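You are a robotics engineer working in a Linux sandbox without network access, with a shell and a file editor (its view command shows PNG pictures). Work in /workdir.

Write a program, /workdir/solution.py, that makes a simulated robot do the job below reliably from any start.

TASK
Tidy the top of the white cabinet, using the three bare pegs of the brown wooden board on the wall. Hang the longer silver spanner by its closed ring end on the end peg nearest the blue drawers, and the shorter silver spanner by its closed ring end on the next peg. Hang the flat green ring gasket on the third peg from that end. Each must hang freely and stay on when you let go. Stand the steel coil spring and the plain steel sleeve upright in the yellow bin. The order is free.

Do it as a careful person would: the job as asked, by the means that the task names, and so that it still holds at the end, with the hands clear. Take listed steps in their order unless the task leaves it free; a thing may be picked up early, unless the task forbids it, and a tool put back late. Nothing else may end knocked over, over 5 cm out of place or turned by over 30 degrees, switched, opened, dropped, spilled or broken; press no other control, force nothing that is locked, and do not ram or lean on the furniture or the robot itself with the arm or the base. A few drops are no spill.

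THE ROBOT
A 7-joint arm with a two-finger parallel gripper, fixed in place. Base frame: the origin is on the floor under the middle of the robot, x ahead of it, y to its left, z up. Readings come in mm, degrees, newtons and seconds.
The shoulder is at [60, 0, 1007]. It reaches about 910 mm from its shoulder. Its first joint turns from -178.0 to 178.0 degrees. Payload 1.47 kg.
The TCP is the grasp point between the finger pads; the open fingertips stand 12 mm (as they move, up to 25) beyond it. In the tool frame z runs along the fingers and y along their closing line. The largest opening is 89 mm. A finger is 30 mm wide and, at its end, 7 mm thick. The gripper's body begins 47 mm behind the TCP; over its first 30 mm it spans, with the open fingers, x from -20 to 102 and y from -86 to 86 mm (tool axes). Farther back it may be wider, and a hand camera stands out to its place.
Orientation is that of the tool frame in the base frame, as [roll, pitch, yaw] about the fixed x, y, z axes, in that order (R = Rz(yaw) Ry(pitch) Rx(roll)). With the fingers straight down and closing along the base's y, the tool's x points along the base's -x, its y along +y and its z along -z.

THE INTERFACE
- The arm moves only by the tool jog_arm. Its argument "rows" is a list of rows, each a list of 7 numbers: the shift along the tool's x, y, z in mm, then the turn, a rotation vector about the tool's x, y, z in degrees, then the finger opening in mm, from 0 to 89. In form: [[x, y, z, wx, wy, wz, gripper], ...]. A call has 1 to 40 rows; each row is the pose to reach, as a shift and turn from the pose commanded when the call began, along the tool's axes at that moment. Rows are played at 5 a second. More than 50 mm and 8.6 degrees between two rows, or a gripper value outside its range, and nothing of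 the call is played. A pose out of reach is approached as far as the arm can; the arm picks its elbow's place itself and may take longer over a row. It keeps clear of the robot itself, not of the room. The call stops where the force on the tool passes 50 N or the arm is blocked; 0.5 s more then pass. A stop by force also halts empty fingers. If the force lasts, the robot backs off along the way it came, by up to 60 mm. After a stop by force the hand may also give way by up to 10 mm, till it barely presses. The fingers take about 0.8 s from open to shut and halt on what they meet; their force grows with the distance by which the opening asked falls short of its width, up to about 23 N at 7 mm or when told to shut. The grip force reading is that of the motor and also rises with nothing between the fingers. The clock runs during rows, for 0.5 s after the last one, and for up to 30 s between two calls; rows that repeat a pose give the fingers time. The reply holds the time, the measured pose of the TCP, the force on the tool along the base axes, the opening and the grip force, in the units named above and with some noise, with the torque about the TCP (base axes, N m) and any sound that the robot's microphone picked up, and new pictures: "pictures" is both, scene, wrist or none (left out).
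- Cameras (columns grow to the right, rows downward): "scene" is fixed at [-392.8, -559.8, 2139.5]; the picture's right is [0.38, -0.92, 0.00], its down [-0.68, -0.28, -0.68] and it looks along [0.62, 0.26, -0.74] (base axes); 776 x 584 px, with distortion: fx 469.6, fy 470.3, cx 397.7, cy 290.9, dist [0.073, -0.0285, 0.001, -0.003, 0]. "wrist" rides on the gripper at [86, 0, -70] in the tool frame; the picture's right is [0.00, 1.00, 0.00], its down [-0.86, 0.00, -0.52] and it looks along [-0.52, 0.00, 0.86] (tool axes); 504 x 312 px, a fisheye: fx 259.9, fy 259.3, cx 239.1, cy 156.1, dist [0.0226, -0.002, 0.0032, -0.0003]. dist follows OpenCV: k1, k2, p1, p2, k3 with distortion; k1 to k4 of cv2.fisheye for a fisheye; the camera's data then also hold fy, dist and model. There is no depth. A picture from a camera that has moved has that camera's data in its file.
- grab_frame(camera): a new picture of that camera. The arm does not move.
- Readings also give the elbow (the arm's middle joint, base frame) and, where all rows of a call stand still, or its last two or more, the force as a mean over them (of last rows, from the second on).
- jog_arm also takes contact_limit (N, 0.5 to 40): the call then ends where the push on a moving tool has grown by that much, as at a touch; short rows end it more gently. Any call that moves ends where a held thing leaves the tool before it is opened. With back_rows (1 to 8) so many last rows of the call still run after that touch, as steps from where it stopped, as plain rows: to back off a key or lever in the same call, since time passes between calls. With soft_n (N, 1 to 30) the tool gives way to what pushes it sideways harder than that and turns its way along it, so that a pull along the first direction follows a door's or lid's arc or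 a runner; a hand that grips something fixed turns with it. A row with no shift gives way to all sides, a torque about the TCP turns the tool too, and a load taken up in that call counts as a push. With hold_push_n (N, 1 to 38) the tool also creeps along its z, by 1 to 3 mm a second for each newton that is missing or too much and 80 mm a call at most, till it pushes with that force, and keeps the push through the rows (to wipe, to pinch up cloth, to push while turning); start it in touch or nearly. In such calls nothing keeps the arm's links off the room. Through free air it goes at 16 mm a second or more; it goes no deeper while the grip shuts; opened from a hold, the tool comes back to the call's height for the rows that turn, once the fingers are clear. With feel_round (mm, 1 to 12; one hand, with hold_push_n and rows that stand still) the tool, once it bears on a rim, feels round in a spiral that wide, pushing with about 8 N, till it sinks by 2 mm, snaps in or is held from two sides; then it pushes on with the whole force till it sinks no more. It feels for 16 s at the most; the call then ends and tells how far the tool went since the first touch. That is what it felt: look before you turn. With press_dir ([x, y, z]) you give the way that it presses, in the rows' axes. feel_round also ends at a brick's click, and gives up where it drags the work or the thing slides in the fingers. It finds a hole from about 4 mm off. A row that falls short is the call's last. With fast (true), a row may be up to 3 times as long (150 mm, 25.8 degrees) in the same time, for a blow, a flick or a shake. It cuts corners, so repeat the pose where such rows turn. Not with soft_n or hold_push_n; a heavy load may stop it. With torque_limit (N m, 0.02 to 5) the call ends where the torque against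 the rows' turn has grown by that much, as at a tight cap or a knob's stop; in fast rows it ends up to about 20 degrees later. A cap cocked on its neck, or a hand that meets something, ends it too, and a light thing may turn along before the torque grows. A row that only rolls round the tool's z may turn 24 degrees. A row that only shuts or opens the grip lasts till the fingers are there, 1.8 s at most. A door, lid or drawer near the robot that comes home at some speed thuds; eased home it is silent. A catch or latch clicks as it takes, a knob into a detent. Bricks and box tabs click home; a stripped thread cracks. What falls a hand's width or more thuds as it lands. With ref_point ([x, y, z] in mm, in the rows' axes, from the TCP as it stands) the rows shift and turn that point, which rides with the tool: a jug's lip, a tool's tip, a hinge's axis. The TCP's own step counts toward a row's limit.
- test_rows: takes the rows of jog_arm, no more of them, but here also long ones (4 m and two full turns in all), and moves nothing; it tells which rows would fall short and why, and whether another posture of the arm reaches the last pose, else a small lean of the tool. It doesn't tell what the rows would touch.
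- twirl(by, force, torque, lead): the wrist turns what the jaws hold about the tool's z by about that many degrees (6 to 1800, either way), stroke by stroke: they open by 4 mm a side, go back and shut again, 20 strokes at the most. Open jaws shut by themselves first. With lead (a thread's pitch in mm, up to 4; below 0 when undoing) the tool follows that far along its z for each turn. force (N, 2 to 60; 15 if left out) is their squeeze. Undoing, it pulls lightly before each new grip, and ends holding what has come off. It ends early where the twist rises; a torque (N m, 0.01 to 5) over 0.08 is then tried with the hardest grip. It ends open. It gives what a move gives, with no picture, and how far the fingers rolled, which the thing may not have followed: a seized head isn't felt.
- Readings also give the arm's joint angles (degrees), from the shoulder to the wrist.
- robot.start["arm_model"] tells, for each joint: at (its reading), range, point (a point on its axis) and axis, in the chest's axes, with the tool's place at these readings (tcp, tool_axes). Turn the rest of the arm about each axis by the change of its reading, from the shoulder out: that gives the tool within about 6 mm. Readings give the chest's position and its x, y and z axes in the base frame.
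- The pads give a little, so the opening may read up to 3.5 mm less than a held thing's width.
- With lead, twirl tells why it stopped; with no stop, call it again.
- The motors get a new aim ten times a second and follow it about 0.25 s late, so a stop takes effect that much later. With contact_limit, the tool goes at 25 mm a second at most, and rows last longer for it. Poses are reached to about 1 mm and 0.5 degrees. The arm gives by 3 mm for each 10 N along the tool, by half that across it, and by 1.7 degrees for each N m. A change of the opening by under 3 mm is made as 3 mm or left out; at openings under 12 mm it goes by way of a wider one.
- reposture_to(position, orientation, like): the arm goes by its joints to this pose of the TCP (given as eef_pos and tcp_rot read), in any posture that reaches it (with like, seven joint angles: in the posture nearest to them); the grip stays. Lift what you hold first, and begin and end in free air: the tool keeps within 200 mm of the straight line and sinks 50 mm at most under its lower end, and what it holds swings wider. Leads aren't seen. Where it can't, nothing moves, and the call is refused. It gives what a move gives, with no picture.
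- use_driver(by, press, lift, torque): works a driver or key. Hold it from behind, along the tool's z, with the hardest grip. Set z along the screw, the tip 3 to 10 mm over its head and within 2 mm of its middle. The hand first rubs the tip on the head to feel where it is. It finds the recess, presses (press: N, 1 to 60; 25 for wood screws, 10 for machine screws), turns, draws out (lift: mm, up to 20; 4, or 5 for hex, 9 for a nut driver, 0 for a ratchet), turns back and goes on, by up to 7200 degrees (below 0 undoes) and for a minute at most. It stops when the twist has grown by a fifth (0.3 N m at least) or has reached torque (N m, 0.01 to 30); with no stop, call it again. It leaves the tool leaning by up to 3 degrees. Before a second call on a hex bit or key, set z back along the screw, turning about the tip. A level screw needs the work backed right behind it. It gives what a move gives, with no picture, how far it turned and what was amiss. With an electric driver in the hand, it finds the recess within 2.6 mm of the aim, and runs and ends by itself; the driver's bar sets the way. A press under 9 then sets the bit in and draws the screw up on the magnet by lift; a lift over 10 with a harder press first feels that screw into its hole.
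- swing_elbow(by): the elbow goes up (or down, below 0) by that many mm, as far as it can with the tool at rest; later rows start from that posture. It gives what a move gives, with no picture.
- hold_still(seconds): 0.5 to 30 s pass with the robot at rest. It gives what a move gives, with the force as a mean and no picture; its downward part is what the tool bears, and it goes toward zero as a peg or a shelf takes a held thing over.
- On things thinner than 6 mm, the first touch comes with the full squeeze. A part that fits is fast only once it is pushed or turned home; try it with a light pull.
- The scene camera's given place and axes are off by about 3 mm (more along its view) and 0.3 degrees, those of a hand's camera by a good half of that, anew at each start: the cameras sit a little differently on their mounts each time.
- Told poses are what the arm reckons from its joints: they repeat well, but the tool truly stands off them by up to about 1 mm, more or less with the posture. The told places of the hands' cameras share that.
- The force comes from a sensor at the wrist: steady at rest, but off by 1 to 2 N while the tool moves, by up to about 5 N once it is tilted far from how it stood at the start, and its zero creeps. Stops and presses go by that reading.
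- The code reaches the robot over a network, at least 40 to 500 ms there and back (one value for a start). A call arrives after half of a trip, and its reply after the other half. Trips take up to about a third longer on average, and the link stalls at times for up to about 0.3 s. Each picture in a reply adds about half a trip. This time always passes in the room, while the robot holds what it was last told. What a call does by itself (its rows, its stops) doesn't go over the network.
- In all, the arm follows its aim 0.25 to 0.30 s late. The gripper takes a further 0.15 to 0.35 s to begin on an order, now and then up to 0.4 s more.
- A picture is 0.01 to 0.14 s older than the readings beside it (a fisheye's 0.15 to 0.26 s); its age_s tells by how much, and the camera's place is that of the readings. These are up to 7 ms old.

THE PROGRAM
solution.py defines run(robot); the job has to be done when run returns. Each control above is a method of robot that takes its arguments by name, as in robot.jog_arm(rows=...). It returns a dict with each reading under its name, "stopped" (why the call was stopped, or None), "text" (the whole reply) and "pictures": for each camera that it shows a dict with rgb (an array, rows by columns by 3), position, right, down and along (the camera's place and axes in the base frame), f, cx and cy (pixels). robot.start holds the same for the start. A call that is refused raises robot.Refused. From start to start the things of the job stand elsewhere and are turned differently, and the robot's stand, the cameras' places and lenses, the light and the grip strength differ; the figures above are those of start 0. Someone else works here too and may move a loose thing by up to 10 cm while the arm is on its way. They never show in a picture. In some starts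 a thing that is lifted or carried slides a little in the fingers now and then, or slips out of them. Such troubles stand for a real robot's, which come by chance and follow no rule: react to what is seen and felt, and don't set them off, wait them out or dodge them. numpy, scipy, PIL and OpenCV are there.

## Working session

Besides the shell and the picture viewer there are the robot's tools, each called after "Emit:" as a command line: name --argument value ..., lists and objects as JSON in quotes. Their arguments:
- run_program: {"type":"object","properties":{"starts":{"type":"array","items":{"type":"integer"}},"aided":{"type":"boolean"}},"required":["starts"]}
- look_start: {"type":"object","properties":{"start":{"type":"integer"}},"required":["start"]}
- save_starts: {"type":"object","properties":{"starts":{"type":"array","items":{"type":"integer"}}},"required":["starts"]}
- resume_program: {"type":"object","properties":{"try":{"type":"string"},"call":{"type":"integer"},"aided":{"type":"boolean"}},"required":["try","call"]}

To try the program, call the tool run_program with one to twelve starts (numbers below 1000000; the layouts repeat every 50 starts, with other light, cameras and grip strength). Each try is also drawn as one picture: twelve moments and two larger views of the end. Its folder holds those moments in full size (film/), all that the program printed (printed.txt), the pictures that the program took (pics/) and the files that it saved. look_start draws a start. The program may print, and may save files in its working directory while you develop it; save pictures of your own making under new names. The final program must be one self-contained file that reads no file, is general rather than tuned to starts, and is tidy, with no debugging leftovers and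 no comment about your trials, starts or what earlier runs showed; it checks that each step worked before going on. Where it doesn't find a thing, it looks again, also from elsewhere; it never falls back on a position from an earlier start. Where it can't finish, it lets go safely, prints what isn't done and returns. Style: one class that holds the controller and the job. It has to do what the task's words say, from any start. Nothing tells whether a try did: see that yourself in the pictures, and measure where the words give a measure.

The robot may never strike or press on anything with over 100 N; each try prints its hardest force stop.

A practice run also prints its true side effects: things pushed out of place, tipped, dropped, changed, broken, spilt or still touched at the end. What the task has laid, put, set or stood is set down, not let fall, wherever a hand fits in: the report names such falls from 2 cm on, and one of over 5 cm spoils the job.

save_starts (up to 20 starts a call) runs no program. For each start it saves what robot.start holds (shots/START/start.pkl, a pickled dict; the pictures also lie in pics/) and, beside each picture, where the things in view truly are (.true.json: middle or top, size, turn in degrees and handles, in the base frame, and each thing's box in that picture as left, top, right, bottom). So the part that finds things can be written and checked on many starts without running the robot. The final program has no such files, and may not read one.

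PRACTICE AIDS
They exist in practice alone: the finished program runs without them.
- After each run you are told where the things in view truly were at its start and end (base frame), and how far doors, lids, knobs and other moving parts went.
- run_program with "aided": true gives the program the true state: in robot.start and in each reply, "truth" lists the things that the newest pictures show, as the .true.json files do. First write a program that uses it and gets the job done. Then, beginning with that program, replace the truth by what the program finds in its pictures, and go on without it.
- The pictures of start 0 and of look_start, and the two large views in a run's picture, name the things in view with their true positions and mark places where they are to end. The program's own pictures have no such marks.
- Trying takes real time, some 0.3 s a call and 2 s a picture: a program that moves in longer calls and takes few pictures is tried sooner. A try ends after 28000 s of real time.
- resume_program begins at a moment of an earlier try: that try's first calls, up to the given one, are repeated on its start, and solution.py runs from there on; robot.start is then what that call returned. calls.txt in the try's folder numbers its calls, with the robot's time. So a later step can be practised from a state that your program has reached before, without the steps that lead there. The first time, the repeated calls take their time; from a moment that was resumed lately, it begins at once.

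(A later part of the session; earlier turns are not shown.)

```bash
cd /workdir; cat src/a_head.py src/b_vision.py
```

```text
"""Tidies the white cabinet: spanners and gasket onto the pegs, spring and sleeve into the bin.

Everything is reckoned in the room frame, in mm and degrees. Its origin is on the floor under the
root of the end peg; x runs along the board towards the blue drawers, y into the board, z up.
The cameras find that frame and the loose things. Each path is checked against a model of the arm,
the hand, the load and the room before the arm is sent along it.
"""
from functools import cache
from itertools import product
from types import SimpleNamespace as Record

import cv2
import numpy as np
from scipy.ndimage import map_coordinates
from scipy.optimize import least_squares
from scipy.spatial.transform import Rotation

X, Y, UP = np.eye(3)
AS_IT_IS = np.zeros((1, 3)), np.eye(3)[None]

# The fixed furniture, as (lowest corner, highest corner).
TOP = 900.0
BOARD = ((-716, 1, 1199), (66, 14, 1459))
DRAWERS = ((138, -1418, 1200), (372, -458, 1800))
HANDLES = ((100, -1395, 1241), (140, -480, 1740))
CABINET = ((-186, -1284, 0), (363, -585, TOP))
CABINET_FRONT = ((-255, -1284, 0), (-186, -585, 875))
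WALLS = (((-2000, 20, 0), (600, 300, 2500)), ((372, -2500, 0), (700, 300, 2500)))

# A peg is a level rod that ends in a lip, which is bent up by 45 degrees.
PEG_PITCH, PEG_HEIGHT, PEG_RADIUS, PEG_SHANK, PEG_LIP = 130.0, 1400.0, 4.0, 69.5, 22.0
LIP_WAY = (Y - UP) / np.sqrt(2)
PEG_TIPS = np.array([(-peg * PEG_PITCH, -PEG_SHANK, PEG_HEIGHT) for peg in range(3)]) - PEG_LIP * LIP_WAY

# Where the gasket's middle passes, from the peg's bend: level over the lip, then down to keep the fingers off it.
GASKET_COURSE = ((0, -58, 8), (0, -48, 8), (0, -37, 8), (0, 0, 4), (0, 12, -8), (0, 30, -14))

# A thin ring is held by no more than its thickness till the fingers reach past it, beyond an edge of the top:
# how far beyond the edge their midst is then, and how much deeper they go.
OVERHANG, DEEPER = 29.0, 9.0

# The bin's outer half sizes, its heights and its wall. Its own x runs towards its low front.
BIN = Record(length=100.0, width=70.0, height=70.0, front=42.0, wall=4.0, lip=8.0)

# Capsules round the arm's links when all joints read zero: link, two ends from the shoulder, radius.
LINKS = ((2, (0, 75, 0), (0, 70, 110), 52), (2, (0, 70, 110), (0, 0, 170), 48),
         (3, (0, 0, 170), (52, 25, 293), 50), (3, (52, 25, 293), (52, -55, 293), 50),
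         (4, (52, -62, 293), (-25, -58, 365), 46), (4, (-25, -58, 365), (-25, 0, 375), 47),
         (4, (-25, 0, 375), (-25, 0, 490), 45), (5, (-25, 0, 490), (-25, -45, 570), 42),
         (5, (-25, -45, 570), (-25, -45, 635), 40), (6, (-25, -35, 635), (-25, 25, 635), 43),
         (6, (-25, 10, 635), (-101, 0, 635), 43), (6, (-101, 0, 635), (-101, 0, 725), 40),
         (6, (-25, 10, 640), (-90, 0, 700), 40))

# The hand's camera and its line of sight, in the tool frame.
CAMERA_AT, CAMERA_WAY = np.array([86.0, 0, -70]), np.array([-0.516, 0, 0.856])

# Where the hand's camera is aimed to see all of the top: x, y, its distance, and the tool's tilt.
STATIONS = ((-20, -720, 380, 35), (170, -720, 370, 62), (170, -930, 370, 62), (120, -1120, 380, 62),
            (-20, -980, 380, 40))

# The space over the top in which the hand is turned level before it takes a load out over the floor.
TURNING_ROOM = ((-90, -1000, 1050), (70, -680, 1250))

# The farthest that the wrist gets from the shoulder.
REACH = 720.0

# Holds on a standing tube: how far under its top, which point of the pads lies there, and the cost.
UPRIGHT_HOLDS = ((18, (0, 0, 8), 0), (9, (0, 0, 12), 3), (6, (-6, 0, 13), 7))

# Holds on a lying tube: the tool's tilt from the tube's axis, and its roll. At a roll of 90 it takes the two ends.
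LYING_HOLDS = (*product((56, 65, 75, 90, 105, 120, 135, 145, 155), [0]), (90, 90), (90, -90),
               *product((22, 29, 36, 45, 60, 75, 90, 105, 120, 130), [180]))

# How many random holds are weighed as well, for a tube that lies with little room round it.
TIGHT_HOLDS = 400

# Merits are counted in mm of clearance.
LEAST_GAP, GOOD_GAP, EASY, PARKING_COST = 3.0, 14.0, 28.0, 8.0

# The jaws are asked for so much less than a thing's width. That is their full force, yet they don't snap shut
# on a thing that slips, which would flick it away.
SQUEEZE = 10.5

# How far a thing that has slipped but is still caught in the fingers may dangle beyond them.
DANGLE = 90.0

MOST_SETBACKS, MOST_MISSES, MOST_VAIN_SURVEYS = 30, 7, 3


class Setback(Exception):
    """A step did not work; the text says what was seen or felt."""


def unit(vector):
    return np.asarray(vector, float) / np.linalg.norm(vector, axis=-1, keepdims=True)


def heading(degrees):
    """Level unit vectors at these angles from x."""
    angle = np.radians(degrees)
    return np.stack([np.cos(angle), np.sin(angle), 0 * angle], -1)


def bearing(vector):
    return np.degrees(np.arctan2(vector[1], vector[0]))


def turn(axis, degrees):
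    return Rotation.from_rotvec(unit(axis) * np.radians(degrees)).as_matrix()


def aim(z, x):
    """The frame with this z whose x lies nearest to the given one."""
    z = unit(z)
    x = unit(x - np.dot(x, z) * z)
    return np.column_stack([x, np.cross(z, x), z])


def leaning(azimuth, tilt):
    """The tool frame that leans from straight down towards the azimuth, camera uppermost."""
    return turn(UP, azimuth) @ turn(-Y, tilt) * (1, -1, -1)


def axes_of(thing):
    """A thing's own axes. A tube's z runs from its foot to its top; where it lies, its x points down."""
    return turn(UP, thing.yaw) @ turn(Y, thing.tilt)


def lies(tilt):
    """Whether a tube with this tilt lies on its side; at 180 it stands on its head."""
    return 0 < tilt < 180


def facing_board(pitch):
    """The frame whose z points at the board and down by the pitch, with x uppermost."""
    return leaning(90, 90 - pitch)


def in_steps(poses, step, angle):
    """The poses after the first, with so many put between that no step is longer than given."""
    steps = []
    for (start, first), (end, last) in zip(poses, poses[1:]):
        twist = Rotation.from_matrix(first.T @ last).as_rotvec()
        count = int(np.ceil(max(np.linalg.norm(end - start) / step,
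                                np.degrees(np.linalg.norm(twist)) / angle, 1e-6)))
        steps += [(start + (end - start) * part, first @ Rotation.from_rotvec(twist * part).as_matrix())
                  for part in np.arange(1, count + 1) / count]
    return steps


def capsule(start, end, radius):
    """A row of balls (x, y, z, radius) from start to end."""
    count = int(np.linalg.norm(np.subtract(end, start)) / radius * 1.2) + 2
    return np.column_stack([np.linspace(start, end, count), np.full(count, radius)])


def prism(middle, half, yaw=0.0, rounding=0.0):
    """An upright block, grown sideways by the rounding."""
    return [*middle, *half, np.radians(yaw), rounding]


def block(corners, grown=0.0):
    low, high = np.array(corners, float)
    return prism((low + high) / 2, (high - low) / 2 + grown)


def gaps(points, prisms):
    """The signed distance from each point to the nearest of the prisms; 120 if it is more."""
    prisms = np.array(prisms, np.float32)
    low, high = points.reshape(-1, 3).min(0), points.reshape(-1, 3).max(0)
    sine, extent = np.abs(np.sin(prisms[:, 6:7])), prisms[:, 3:6] + prisms[:, 7:]
    extent = extent + sine * prisms[:, [4, 3, 5]] + 120
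    near = ((prisms[:, :3] + extent > low) & (prisms[:, :3] - extent < high)).all(1)
    x, y, z, half_x, half_y, half_z, yaw, rounding = prisms[near].T
    points = points.astype(np.float32)[..., None, :]
    dx, dy = points[..., 0] - x, points[..., 1] - y
    along = np.abs(dx * np.cos(yaw) + dy * np.sin(yaw)) - half_x
    across = np.abs(dy * np.cos(yaw) - dx * np.sin(yaw)) - half_y

    def join(a, b):
        return np.sqrt(np.maximum(a, 0) ** 2 + np.maximum(b, 0) ** 2) + np.minimum(np.maximum(a, b), 0)

    return join(join(along, across) - rounding, np.abs(points[..., 2] - z) - half_z).min(-1, initial=120)


def inside_top(points):
    """How far points are inside the edges of the cabinet's top, as seen from above."""
    low, high = np.array(CABINET)[:, :2]
    return np.minimum(points[..., :2] - low, high - points[..., :2]).min(-1)


def fingertip(opening):
    """How far the fingertips stand beyond the TCP; they swing on links of 55 mm."""
    return np.sqrt(55.0 ** 2 - (opening / 2 - 9) ** 2) - 30


@cache
def hand_balls(opening):
    """Balls that fill the wrist, the gripper and its camera, in the tool frame."""
    tip, half = fingertip(opening), opening / 2
    finger = [capsule((-11.5, half + 3.5, tip - back), (11.5, half + 3.5, tip - back), 3.5) for back in (3, 8)]
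    finger += [capsule((x, half + 7, tip - 16), (x, half + 7, tip - 42), 7.5) for x in (-8.5, 0, 8.5)]
    for x in (-6, 6):
        knuckle = (x, half + 43 - 0.11 * opening, tip - 65 - 0.16 * opening)
        finger += [capsule((x, half + 9, tip - 44), knuckle, 9), capsule(knuckle, (x, 45, -88), 9)]
    finger = np.vstack(finger)
    body = [capsule((x, -43, -54), (x, 43, -54), 9) for x in (-11, 11)]
    body += [capsule((0, radius - 54, z), (0, 54 - radius, z), radius)
             for z, radius in ((-68, 23), (-88, 28), (-110, 33), (-135, 39), (-165, 41))]
    body.append(capsule((0, 0, -190), (0, 0, -247), 40))
    camera = [capsule((86, 0, -70), (90, 0, -76), 20), capsule((35, 0, -130), (80, 0, -85), 8)]
    return np.vstack([finger, finger * (1, -1, 1, 1), *body, *camera])


# An outline is a list of parts (look, samples). A sample is a point on an edge, the edge's way, and two
# normals: the edge shows where the first faces the camera and the second does not. A null normal sets no terms.
# A look weighs the logarithms of red, green and blue. Under "plain" any edge counts; under the others,
# the colour has to be on the edge's left.
LOOKS = {"plain": ((1 / 3, 1 / 3, 1 / 3), (0.5, 0, -0.5)), "warm": ((1, 0, -1),), "cold": ((-1, 0, 1),),
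         "green": ((-1, 1, 0),), "light": ((1 / 3, 1 / 3, 1 / 3),), "dark": ((-1 / 3, -1 / 3, -1 / 3),)}

# A "ribbed" part stands for coils, which may be turned in any way: any edge within the play counts, but for less.
RIB_PLAY, RIB_WORTH = 2.0, 0.75


def line(start, end, count, front=0.0, back=0.0):
    samples = np.zeros((count, 4, 3))
    samples[:, 0] = np.linspace(start, end, 2 * count + 1)[1::2]
    samples[:, 1], samples[:, 2], samples[:, 3] = unit(np.subtract(end, start)), front, back
    return samples


def arc(middle, radius, count, start=0, end=360):
    outward = heading(np.linspace(start, end, 2 * count + 1)[1::2])
    way = np.cross(UP, outward) * np.sign(end - start)
    return np.stack([middle + radius * outward, way, 0 * way, 0 * way], 1)


def tube_end(middle, normal, outer, inner):
    """A tube's end: its two rims where it faces the camera, and the near side of the outer one where it doesn't."""
    face, side = np.vstack([arc(middle, outer, 24), arc(middle, inner, 18)]), arc(middle, outer, 24)
    face[:, 2], side[:, 2], side[:, 3] = normal, unit(side[:, 0] - middle), normal
    return face, side


def solid(side, across, spacing):
    """The rim of a convex solid: one side's corners, clockwise as seen from outside it, and the way across."""
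    side, samples = np.array(side, float), []
    ways = unit(np.roll(side, -1, 0) - side)
    normals, inward = unit(np.cross(ways, across)), unit(across)
    for corner, following, normal, before in zip(side, np.roll(side, -1, 0), normals, np.roll(normals, 1, 0)):
        for start, end, one, other in ((corner, following, normal, -inward), (corner + across, corner, normal, before),
                                       (following + across, corner + across, normal, inward)):
            count = int(np.linalg.norm(end - start) / spacing) + 1
            samples += [line(start, end, count, one, other), line(end, start, count, other, one)]
    return np.vstack(samples)


def box(corners, spacing):
    (left, front, low), (right, back, high) = corners
    return solid([(left, front, low), (left, front, high), (right, front, high), (right, front, low)],
                 Y * (back - front), spacing)


def outline_of(thing, lying=False):
    """The edges by which a thing is known, in its own frame."""
    if thing.kind == "bin":
        length, width, height = BIN.length - 1, BIN.width - 2, BIN.height - 3
        side = ((-length, 0), (-length - BIN.lip, height), (length, height), (length, 0))
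        rim = solid([(x, -width, z) for x, z in side], 2 * width * Y, 25)
        front = np.array([(length, -width, BIN.front), (length, width, BIN.front)])
        return [("warm", rim[(rim[:, 0, 0] < length) | (rim[:, 0, 2] < height)]), ("plain", line(*front, 12))]
    top = UP * (thing.height - 1)
    if thing.kind == "gasket":
        return [("green", np.vstack([arc(top, thing.outer, 36), arc(top, thing.inner, 20, 360, 0)]))]
    if thing.kind == "spanner":
        jaw, edges = top - X * thing.span, [arc(top, thing.outer, 18, -140, 140), arc(top, thing.inner, 18)]
        for side in (-1, 1):
            beside, mouth = Y * side * thing.width / 2 + UP * thing.height / 2, jaw + Y * side * (thing.inner - 0.3)
            edges += [line(beside - X * thing.outer, beside - X * (thing.span - thing.jaw), 14),
                      arc(jaw, thing.jaw, 8, side * 35, side * 150), line(mouth - X * 0.85 * thing.jaw, mouth, 3),
                      line(mouth + X, jaw + X * 0.56 * thing.inner, 2)]
        return [("plain", np.vstack(edges))]
    upper, lower = tube_end(top, UP, thing.outer, thing.inner), tube_end(UP * 1.5, -UP, thing.foot, thing.inner)
    edges = [line(Y * side * thing.outer + UP * 8, Y * side * thing.outer + top, 10) for side in (-1, 1)]
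    parts = [("plain", np.vstack(edges + [upper[0], lower[1]] + [upper[1], lower[0]] * lying))]
    if lying and thing.coils:
        ribs = np.vstack([arc(UP * z, thing.outer - 1, 8, 110, 250) for z in thing.coils])
        ribs[:, 2] = unit(ribs[:, 0] * (1, 1, 0))
        parts.append(("ribbed", ribs))
    return parts


def posed(thing, axes):
    """What its outline needs of a thing's axes: of a tube, only the one that it is round about."""
    return axes[..., 2] if thing.kind == "tube" else axes


def pixels(view, points):
    """The columns and rows at which points, given in a camera's own axes, show in its picture."""
    x, y, z = np.moveaxis(points, -1, 0)
    k = [float(value) for value in view.dist]
    if view.model == "fisheye":
        off = np.hypot(x, y) + 1e-3
        angle = np.arctan2(off, z)
        square = np.minimum(angle * angle, 2)
        scale = angle * (1 + square * (k[0] + square * (k[1] + square * (k[2] + square * k[3])))) / off
        x, y = x * scale, y * scale
    else:
        x, y = x / np.maximum(z, 1), y / np.maximum(z, 1)
        square = np.minimum(x * x + y * y, 2)
        scale = 1 + square * (k[0] + square * (k[1] + square * k[4])) + 2 * (k[2] * y + k[3] * x)
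        x, y = x * scale + k[3] * square, y * scale + k[2] * square
    return view.cx - 0.5 + view.f * x, view.cy - 0.5 + view.fy * y


def edge_table(view, look, spread):
    """For 16 ways, how clear an edge running that way is within the spread of each pixel, from 0 to 255."""
    if (look, spread) in view.tables:
        return view.tables[look, spread]
    if spread:
        disc = cv2.getStructuringElement(cv2.MORPH_ELLIPSE, (2 * spread + 1,) * 2)
        table = [cv2.dilate(layer, disc) for layer in edge_table(view, look, 0)]
    else:
        layers = [view.logs @ np.float32(weights) for weights in LOOKS[look]]
        slopes = np.array([[cv2.Scharr(layer, -1, *way, scale=1 / 32) for way in ((1, 0), (0, 1))] for layer in layers])
        steep = np.sqrt((slopes ** 2).sum((0, 1))) + 1e-6
        clear = 255 * steep / (cv2.dilate(steep, np.ones((5, 5))) + 0.025)
        table = []
        for x, y, _ in heading(np.arange(16) * 22.5).tolist():
            across = (slopes[:, 0] * y - slopes[:, 1] * x) / steep
            table.append(clear * ((across if look == "plain" else np.maximum(across, 0)) ** 2).sum(0) ** 2)
    view.tables[look, spread] = np.array(table, np.uint8)
    return view.tables[look, spread]


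def turns_about(axis, degrees):
    return Rotation.from_rotvec(np.radians(degrees)[:, None] * axis).as_matrix()


def sixteenth(angle):
    return np.round(angle * (8 / np.pi)).astype(int) % 16


def placed(balls, at, axes):
    return np.column_stack([at + balls[:, :3] @ axes.T, balls[:, 3]])


def peg_outline():
    """A peg's edges about its tip, as seen from the front."""
    axes = aim(-LIP_WAY, X)
    edges = [arc(0 * UP, PEG_RADIUS, 14) @ axes.T]
    for side in (-1, 1):
        beside = X * side * PEG_RADIUS
        bend = beside + LIP_WAY * PEG_LIP
        edges += [line(beside, bend, 3), line(bend, bend + Y * PEG_SHANK, 6)]
    return np.vstack(edges)


def finger_outline(opening):
    """The edges of the two fingers' ends, in the tool frame."""
    tip = fingertip(opening) - 1
    rim = np.vstack([box(((-14.5, side - 3.6, tip - 10), (14.5, side + 3.6, tip)), 1.5)
                     for side in (-opening / 2 - 4.1, opening / 2 + 4.1)])
    return [("dark", rim[rim[:, 0, 2] > tip - 9.9])]


def top_outline(count):
    (left, front, _), (right, back, _) = CABINET
    corners = np.array([(left, front, TOP), (right, front, TOP), (right, back, TOP), (left, back, TOP)])
    return np.vstack([line(start, end, count) for start, end in zip(corners, np.roll(corners, -1, 0))])


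def furniture_outline():
    """The room's large edges, by which it is found from afar."""
    return [("warm", box(BOARD, 40)), ("cold", box(np.add(DRAWERS, (14 * X, 0 * X)), 70)), ("light", top_outline(12))]


def room_outline():
    """The edges by which the room is measured from nearby."""
    pegs = [peg_outline() + np.outer((1, 0, 0, 0), tip) for tip in PEG_TIPS]
    return [("warm", box(BOARD, 15)), ("light", top_outline(25)), ("plain", np.vstack(pegs))]


@cache
def bin_balls():
    """Balls that fill the bin's walls, in its own frame."""
    corners = np.array([(1, 1, 0), (-1, 1, 0), (-1, -1, 0), (1, -1, 0)]) * (BIN.length - 2, BIN.width - 2, 0)
    heights = (BIN.height, BIN.height, BIN.height, BIN.front)
    return np.vstack([capsule(start + UP * z, end + UP * z, 5) for start, end, height
                      in zip(corners, np.roll(corners, -1, 0), heights) for z in np.linspace(4, height - 3, 9)])
```

```bash
cd /workdir; cat src/c_motion.py
```

```text
class Tidier:
    """The arm's controller and the job."""

    def __init__(self, robot):
        self.robot = robot
        self.reading = robot.start
        self.opening = 89.0
        self.load, self.lost = None, None
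        self.way_back = []
        self.random = np.random.default_rng(0)
        self.base_at, self.base_axes = np.zeros(3), np.eye(3)
        self.mount, self.asides = np.zeros(6), []
        self.tips = PEG_TIPS.copy()
        self.board_views, self.clutter = [], []
        self.surveys, self.vain_surveys, self.stale = 0, 0, True
        self.bin = Record(name="yellow bin", kind="bin", clear=0.40)
        self.long = Record(name="longer spanner", kind="spanner", clear=0.48, peg=0, span=242.0, outer=21.6,
                           inner=13.3, jaw=26.5, width=23.0, height=7.0, hold=74.0, balance=138.0,
                           pitches=(20, 14, 8, 3))
        self.short = Record(name="shorter spanner", kind="spanner", clear=0.48, peg=1, span=164.0, outer=14.6,
                            inner=9.0, jaw=18.0, width=15.5, height=6.0, hold=68.0, balance=93.0,
                            pitches=(24, 20, 16))
        self.gasket = Record(name="ring gasket", kind="gasket", clear=0.45, peg=2, outer=55.0, inner=30.0,
                             width=28.0, height=3.0, pitches=(-24, -16, -8, 0, 8))
        self.sleeve = Record(name="sleeve", kind="tube", clear=0.41, outer=21.5, inner=17.0, foot=26.0,
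                             width=44.0, height=70.0, lying=93.7, coils=())
        self.spring = Record(name="coil spring", kind="tube", clear=0.34, outer=21.5, inner=16.5, foot=21.5,
                             width=44.0, height=50.0, lying=90.0, coils=(5, 15, 25, 35, 45))
        self.things = [self.long, self.short, self.gasket, self.sleeve, self.spring]
        for thing in self.things + [self.bin]:
            thing.at, thing.yaw, thing.tilt = None, 0.0, 0.0
            thing.done, thing.takes, thing.misses, thing.left_at = False, 0, 0, None
        self.learn_arm(robot.start["arm_model"], robot.start["chest position"])

    # ---------------------------------------------------------------- the arm's model

    def learn_arm(self, model, chest):
        """Takes over the joints' axes, and puts the links' balls where they are at the model's readings."""
        self.model_angles, self.limits = np.array(model["at"]), np.array(model["range"])
        self.pivots, self.axes = np.array(model["point"]) + chest, unit(model["axis"])
        self.crosses = np.cross(np.eye(3), self.axes[:, None])[:, None]
        self.model_tool = np.array(model["tcp"]) + chest, np.array(model["tool_axes"]).T
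        self.limits[3, 0], self.limits[5] = 26, (-70, 150)
        turns, shifts = self.links(np.zeros((1, 7)))
        self.link_balls = []
        for link, start, end, radius in LINKS:
            balls = capsule(start, end, radius)
            balls[:, :3] = (balls[:, :3] + self.pivots[1] - shifts[link][0]) @ turns[link][0]
            self.link_balls.append((link, balls))

    def links(self, joints):
        """For each link, the turns and shifts that take it from the model into the room, per posture."""
        angles = np.radians(joints - self.model_angles).T[..., None, None]
        steps = np.eye(3) + np.sin(angles) * self.crosses + (1 - np.cos(angles)) * (self.crosses @ self.crosses)
        turns, shifts = np.empty((8, len(joints), 3, 3)), np.empty((8, len(joints), 3))
        turns[0], shifts[0] = self.base_axes, self.base_at
        for link, (step, pivot) in enumerate(zip(steps, self.pivots)):
            turns[link + 1] = turns[link] @ step
            shifts[link + 1] = shifts[link] + (turns[link] - turns[link + 1]) @ pivot
        return turns, shifts

    def tool(self, turns, shifts):
        return turns[7] @ self.model_tool[0] + shifts[7], turns[7] @ self.model_tool[1]

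    def solve(self, joints, pose, rounds):
        """Brings each posture to the pose by the least joint motion, as the arm does; tells which got there."""
        for _ in range(rounds):
            turns, shifts = self.links(joints)
            at, frame = self.tool(turns, shifts)
            left = pose[1] @ frame.transpose(0, 2, 1)
            sines = (left - left.transpose(0, 2, 1))[:, (2, 0, 1), (1, 2, 0)] / 2
            sine = np.linalg.norm(sines, axis=1, keepdims=True) + 1e-9
            twist = sines / sine * np.arctan2(sine, (np.trace(left, 0, 1, 2)[:, None] - 1) / 2)
            error = np.hstack([pose[0] - at, 200 * twist])
            reached = np.linalg.norm(error, axis=1) < 1.0
            if reached.all():
                break
            axes = np.einsum("knij,kj->nki", turns[:7], self.axes)
            pivots = np.einsum("knij,kj->nki", turns[:7], self.pivots) + shifts[:7].transpose(1, 0, 2)
            effect = np.concatenate([np.cross(axes, at[:, None] - pivots), 200 * axes], 2)
            weights = np.linalg.solve(effect.transpose(0, 2, 1) @ effect + 50 * np.eye(6), error[..., None])
            step = np.degrees(effect @ weights)[..., 0]
            step /= np.maximum(1, np.abs(step).max(1, keepdims=True) / 20)
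            joints = np.clip(joints + step, self.limits[:, 0] + 9, self.limits[:, 1] - 9)
        return joints, reached

    def wrist(self, pose):
        """Where the wrist is for a pose of the tool: from the shoulder, in the base's axes."""
        return self.base_axes.T @ (pose[0] - 247 * pose[1][:, 2] - self.base_at) - self.pivots[1]

    def postures(self, pose):
        """Different postures that reach the pose with the elbow up."""
        wrist = self.wrist(pose)
        if np.linalg.norm(wrist) > REACH:
            return np.zeros((0, 7))
        seeds = [(bearing(wrist) + swing, lean, -swing, 85, 0, 60, roll)
                 for swing, lean, roll in product((0, -45, 45), (-25, 30), (-125, 0, 125))]
        joints, reached = self.solve(np.array(seeds), pose, 25)
        joints = joints[reached]
        return joints[np.unique(np.round(joints / 20), axis=0, return_index=True)[1]]

    def strain(self, joints):
        """How awkward each posture is: near a joint's end, twisted, or straight in the shoulder or the wrist."""
        room = np.minimum(joints - self.limits[:, 0], self.limits[:, 1] - joints)
        return (0.3 * np.maximum(25 - room, 0).sum(-1) + 0.15 * np.maximum(25 - joints[..., 5], 0)
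                + 0.1 * np.maximum(8 - np.abs(joints[..., 1]), 0) + 0.03 * np.abs(joints[..., 2])
                + 0.01 * np.abs(joints[..., 4]))

    # ---------------------------------------------------------------- keeping clear

    def obstacles(self, without=()):
        """The room and the things in it as prisms, without those named. An unsurveyed top counts as covered."""
        found = [block(corners, 5) for corners in (BOARD, DRAWERS, HANDLES, CABINET_FRONT)]
        found += [block(corners, 2) for corners in WALLS] + self.clutter
        found.append(block((CABINET[0], (*CABINET[1][:2], TOP - 40 if "top" in without else TOP + 75 * self.stale))))
        mast = self.base_at + self.base_axes @ (-100, 180, 1100)
        head = self.base_at + self.base_axes @ (-65, 150, 1545)
        found += [prism(mast, (0, 0, 400), rounding=55), prism(head, (0, 0, 85), rounding=115)]
        for peg in range(6):
            if ("peg", peg) not in without:
                found.append(prism((-peg * PEG_PITCH, -43, PEG_HEIGHT - 15), (5 + 25 * (peg > 2), 45, 35)))
        if self.bin.at is not None:
            found += self.bin_walls()
        for thing in self.things:
            if thing.name in without or thing.at is None:
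                continue
            axis = axes_of(thing)[:, 2]
            middle = thing.at + axis * thing.height / 2
            if lies(thing.tilt):
                found.append(prism(middle, (thing.height / 2, thing.foot, thing.foot), thing.yaw))
            elif thing.kind == "tube":
                found.append(prism(middle, (0, 0, thing.height / 2), 0, thing.outer + 1))
                found.append(prism(thing.at + axis * 3, (0, 0, 3), 0, thing.foot))
            elif thing.done:
                drop = getattr(thing, "span", 0) / 2
                found.append(prism(thing.at - UP * drop, (thing.outer + 8, 25, drop + thing.outer + 8)))
            else:
                found.append(prism(thing.at + UP * 3, (0, 0, 4), 0, thing.outer))
                if thing.kind == "spanner":
                    jaw = thing.at - thing.span * heading(thing.yaw) + UP * 3
                    found.append(prism(jaw, (0, 0, 4), 0, thing.jaw))
                    found.append(prism((thing.at + jaw) / 2, (thing.span / 2, thing.width / 2, 5), thing.yaw))
        return found

    def bin_walls(self):
        axes, half = turn(UP, self.bin.yaw), BIN.wall / 2
        walls = [((0, side * (BIN.width - half)), (BIN.length, half), BIN.height) for side in (-1, 1)]
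        walls.append(((BIN.length - half, 0), (half, BIN.width), BIN.front))
        walls.append(((half - BIN.length - BIN.lip / 2, 0), (half + BIN.lip / 2, BIN.width), BIN.height))
        return [prism(self.bin.at + axes @ (*at, height / 2), (*size, height / 2), self.bin.yaw)
                for at, size, height in walls]

    @staticmethod
    def hand_gap(poses, balls, prisms):
        """The least gap that balls which ride on the tool keep, for each pose."""
        at, frames = np.array([pose[0] for pose in poses]), np.array([pose[1] for pose in poses])
        return (gaps(at[:, None] + balls[:, :3] @ frames.transpose(0, 2, 1), prisms) - balls[:, 3]).min(1)

    def arm_gap(self, joints, prisms, balls=None):
        """The least gap of the arm, and of balls that ride on the tool, for each posture."""
        turns, shifts = self.links(joints)
        points = [shifts[link][:, None] + row[:, :3] @ turns[link].transpose(0, 2, 1)
                  for link, row in self.link_balls]
        radii = np.concatenate([row[:, 3] for _, row in self.link_balls])
        gap = (gaps(np.concatenate(points, 1), prisms) - radii).min(1)
        if balls is None:
            return gap
        at, frames = self.tool(turns, shifts)
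        column = prism(self.base_at + self.base_axes @ self.pivots[0] - UP * 400, (0, 0, 560), rounding=140)
        carried = gaps(at[:, None] + balls[:, :3] @ frames.transpose(0, 2, 1), prisms + [column])
        return np.minimum(gap, (carried - balls[:, 3]).min(1))

    def best_posture(self, path, prisms, starts=None):
        """The merit and the posture from which the arm best follows the path; None if it can't.

        Without postures to start from, the path is worked back from its end, where it is tightest.
        """
        steps = in_steps(path if starts is not None else path[::-1], 25, 8)
        course = [starts if starts is not None else self.postures(path[-1])]
        for pose in steps:
            if not len(course[-1]):
                return None
            joints, reached = self.solve(course[-1], pose, 6)
            reached &= np.abs(joints - course[-1]).max(1) < 25
            course = [passed[reached] for passed in course + [joints]]
        if not len(course[-1]):
            return None
        course = np.array(course if starts is not None else course[::-1])
        gap = self.arm_gap(course.reshape(-1, 7), prisms).reshape(course.shape[:2]).min(0)
        merit = (np.minimum(gap, GOOD_GAP) - self.strain(course).max(0)
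                 - 0.006 * np.abs(course[0] - self.joints).sum(1))
        best = np.argmax(np.where(gap >= LEAST_GAP, merit, -np.inf))
        if gap[best] < LEAST_GAP:
            return None
        return Record(merit=merit[best], joints=course[0, best], last=course[-1, best])

    def detours(self, start, goal, raised, count=600):
        """Random postures between two, the shortest detours first. Half keep the tool near the straight line.

        If the fingers are to stay raised, they are so in all, and the other half are over the top.
        """
        (first, last), ends = self.tool(*self.links(np.array([start, goal])))
        part = np.clip(self.random.uniform(-0.2, 1.2, (count, 1)), 0, 1)
        spread = self.random.uniform(3, 45, (count, 1))
        vias = start + (goal - start) * part + spread * self.random.normal(size=(count, 7))
        at, frames = self.tool(*self.links(vias))
        at[::2] = (first + (last - first) * part + 60 * self.random.normal(size=(count, 3)))[::2]
        if raised:
            at[1::2] = self.random.uniform(*TURNING_ROOM, (count // 2, 3))
            rise = np.arcsin(ends[:, 2, 2].max()) - np.arcsin(frames[:, 2, 2:])
            rise += self.random.uniform(-0.08, 0.35, (count, 1))
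            frames = Rotation.from_rotvec(unit(np.cross(frames[..., 2], UP)) * rise).as_matrix() @ frames
        vias = np.clip(self.solve(vias, (at, frames), 8)[0], self.limits[:, 0] + 15, self.limits[:, 1] - 15)
        return vias[np.argsort(sum(np.linalg.norm(vias - joints, axis=1) + 0.3 * np.linalg.norm(at - end, axis=1)
                                   for joints, end in ((start, first), (goal, last))))]

    def route(self, start, goal, prisms, balls, careful, depth=2):
        """Postures between which straight joint motions keep clear, ending with the goal; None if none is found.

        A careful route makes no needless swing upwards or out over the floor. Where it has to cross the floor,
        between the top and the pegs, the fingers are kept raised, so that a load can't slide off them.
        """
        ends = self.arm_gap(np.array([start, goal]), prisms, balls)
        at, frames = self.tool(*self.links(np.array([start, goal])))
        inside, ceiling, rise = inside_top(at), at[:, 2].max() + 35, frames[:, 2, 2].max()
        raised = careful and rise > 0 and inside.max() > 0

        def secure(course):
            at, frames = self.tool(*self.links(course))
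            if raised:
                return (frames[:, 2, 2] >= rise - 0.12) | (inside_top(at) > np.clip(inside.max() - 10, 30, 90))
            return (at[:, 2] < ceiling) & (inside_top(at) > min(inside.min() - 25, 60)) | (not careful)

        def clear(a, b):
            course = np.linspace(a, b, int(np.abs(b - a).sum() / 4) + 2)
            needed = np.full(len(course), 25.0)
            for end, gap in zip((start, goal), ends):
                needed = np.minimum(needed, gap - 2 + 0.4 * np.abs(course - end).sum(1))
            return secure(course).all() and all((self.arm_gap(course[part], prisms, balls) >= needed[part]).all()
                                                for part in (slice(0, None, 5), slice(None)))

        if clear(start, goal):
            return [goal]
        vias, reachable = self.detours(start, goal, raised), []
        for via in vias[(self.arm_gap(vias, prisms, balls) > 30) & secure(vias)][:300]:
            if clear(start, via):
                if clear(via, goal):
                    return [via, goal]
                reachable.append(via)
        for via in reachable[:3] if depth else ():
            rest = self.route(via, goal, prisms, balls, careful, depth - 1)
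            if rest:
                return [via] + rest
        return None

    # ---------------------------------------------------------------- moving

    @property
    def joints(self):
        return np.array(self.reading["joint angles"])

    @property
    def pose(self):
        frame = Rotation.from_euler("xyz", self.reading["tcp_rot"], degrees=True).as_matrix()
        return self.base_at + self.base_axes @ self.reading["eef_pos"], self.base_axes @ frame

    def carried_balls(self):
        balls = hand_balls(round(self.reading["gripper_width"]))
        return np.vstack([balls, self.load.hold.balls]) if self.load else balls

    def call(self, control, **arguments):
        """Runs a control of the robot and tells why it stopped, if it did. A lost load is a setback."""
        self.reading = getattr(self.robot, control)(**arguments)
        stopped, width = self.reading["stopped"], self.reading["gripper_width"]
        if self.load and (abs(width - self.load.width) > 6 or abs(width - self.opening) < 1
                          or "left the tool" in (stopped or "")):
            self.lost, self.load = self.load, None
            self.lost.thing.left_at = self.pose[0]
            raise Setback(f"the {self.lost.thing.name} left the fingers")
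        return stopped

    def pressing(self, press):
        """The arguments that make the fingers bear on the top with so many N during a call, if any."""
        return {"hold_push_n": press, "press_dir": (-self.pose[1][2]).tolist()} if press else {}

    def jog(self, poses, step=35.0, feel=None, press=None):
        """Moves the tool in straight lines. With feel (N) it ends at a touch, and tells whether there was one."""
        steps = in_steps([self.pose] + list(poses), step, 7)
        limit = {"contact_limit": feel} if feel else self.pressing(press)
        for first in range(0, len(steps), 40):
            at, frame = self.pose
            rows = [[*frame.T @ (to - at), *Rotation.from_matrix(frame.T @ turned).as_rotvec(degrees=True),
                     self.opening] for to, turned in steps[first:first + 40]]
            stopped = self.call("jog_arm", rows=np.array(rows).tolist(), **limit)
            if stopped and feel:
                return True
            if stopped or np.linalg.norm(self.pose[0] - steps[first:first + 40][-1][0]) > 8:
                raise Setback(f"the arm fell short of its aim ({stopped or 'no stop was told'})")
        return False

    def shift(self, offset, **how):
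        at, frame = self.pose
        return self.jog([(at + offset, frame)], **how)

    def settle(self, pose):
        """Goes to a pose nearby and takes up what the arm's play leaves of the way."""
        self.jog([pose], step=15)
        if np.linalg.norm(self.pose[0] - pose[0]) > 1.0:
            self.jog([pose])

    def grip(self, opening, press=None):
        """Opens or shuts the fingers and tells their opening then. With press (N) they bear on the top meanwhile."""
        before, self.opening = [0, 0, 0, 0, 0, 0, self.opening], float(opening)
        rows = [[0, 0, 0, 0, 0, 0, self.opening]] * 4
        self.call("jog_arm", rows=[before] * 4 * bool(press) + rows, **self.pressing(press))
        return self.reading["gripper_width"]

    def get_to(self, goal):
        """Takes the arm to a posture by a route that keeps clear, and tells whether it got there.

        If it can, it passes higher over the top than anything that stands there, and with a load by a careful route.
        """
        cover = block((CABINET[0], (*CABINET[1][:2], TOP + 55)))
        for careful, high in product((True, False) if self.load else (False,), (True, True, False, False, False)):
            if self.off_posture(goal) < 1.5:
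                return True
            prisms, balls = self.obstacles(), self.carried_balls()
            if high and self.arm_gap(np.array([self.joints, goal]), [cover], balls).min() > 15:
                prisms.append(cover)
            route = self.route(self.joints, goal, prisms, balls, careful)
            if route and all(self.sweep(posture) for posture in route):
                return True
        return False

    def travel(self, goal):
        if not self.get_to(goal):
            raise Setback("no clear way was found for the arm")

    def sweep(self, goal, depth=7):
        """A straight joint motion; tells whether the arm made it.

        It goes in parts in which the tool keeps near a line and no joint sinks much more than the tool does.
        A load is carried slowly along the same course, in parts in which the arm keeps near its postures.
        """
        def in_halves():
            return depth > 0 and self.sweep((start + goal) / 2, depth - 1) and self.sweep(goal, depth - 1)

        start = self.joints
        turns, shifts = self.links(np.linspace(start, goal, 21))
        at, frames = self.tool(turns, shifts)
        heights = np.einsum("knj,kj->nk", turns[:7, :, 2], self.pivots) + shifts[:7, :, 2].T
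        floor = min(at[0, 2], at[-1, 2])
        if (np.linalg.norm(np.cross(at - at[0], unit(at[-1] - at[0] + 1e-6)), axis=1).max() > 120
                or at[:, 2].min() < floor - 30 or (heights[0] - heights).max() > 65 + at[0, 2] - floor
                or np.abs(goal - start).max() > 150):
            return in_halves()
        length, poses = np.linalg.norm(np.diff(at, axis=0), axis=1).sum(), list(zip(at, frames))[4::4]
        if self.load and length > 40:
            followed = length < 350 and self.best_posture([self.pose] + poses, self.obstacles(), start[None])
            if not followed or np.abs(followed.last - goal).max() > 15:
                return in_halves()
            self.jog(poses, step=25)
        angles = Rotation.from_matrix(self.base_axes.T @ frames[-1]).as_euler("xyz", degrees=True)
        try:
            stopped = self.call("reposture_to", position=(self.base_axes.T @ (at[-1] - self.base_at)).tolist(),
                                orientation=angles.tolist(), like=goal.tolist())
        except self.robot.Refused:
            return np.abs(goal - start).max() > 25 and in_halves()
        if stopped:
            raise Setback(f"the arm was stopped on its way ({stopped})")
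        return self.off_posture(goal) < 10

    def off_posture(self, goal):
        """How far the joints are from a posture. Under an upright upper arm, the first and third act as one."""
        off = self.joints - goal
        return np.abs([off[0] + off[2], off[0] * np.sin(np.radians(goal[1])), off[1], *off[3:]]).max()

    def face(self, target, distance, leanings):
        """Points the hand's camera at a target, by the best of some (azimuth, tilt); tells whether any would do."""
        prisms, best = self.obstacles(), None
        for rank, (azimuth, tilt) in enumerate(leanings):
            frame = leaning(azimuth, tilt)
            pose = target - frame @ (CAMERA_AT + CAMERA_WAY * distance), frame
            posture = self.best_posture([pose], prisms)
            if posture and self.arm_gap(posture.joints[None], prisms, self.carried_balls())[0] > 25:
                if not best or posture.merit - rank > best[0]:
                    best = posture.merit - rank, posture.joints
                if best[0] > GOOD_GAP - 5 - rank:
                    break
        return bool(best) and self.get_to(best[1])
```

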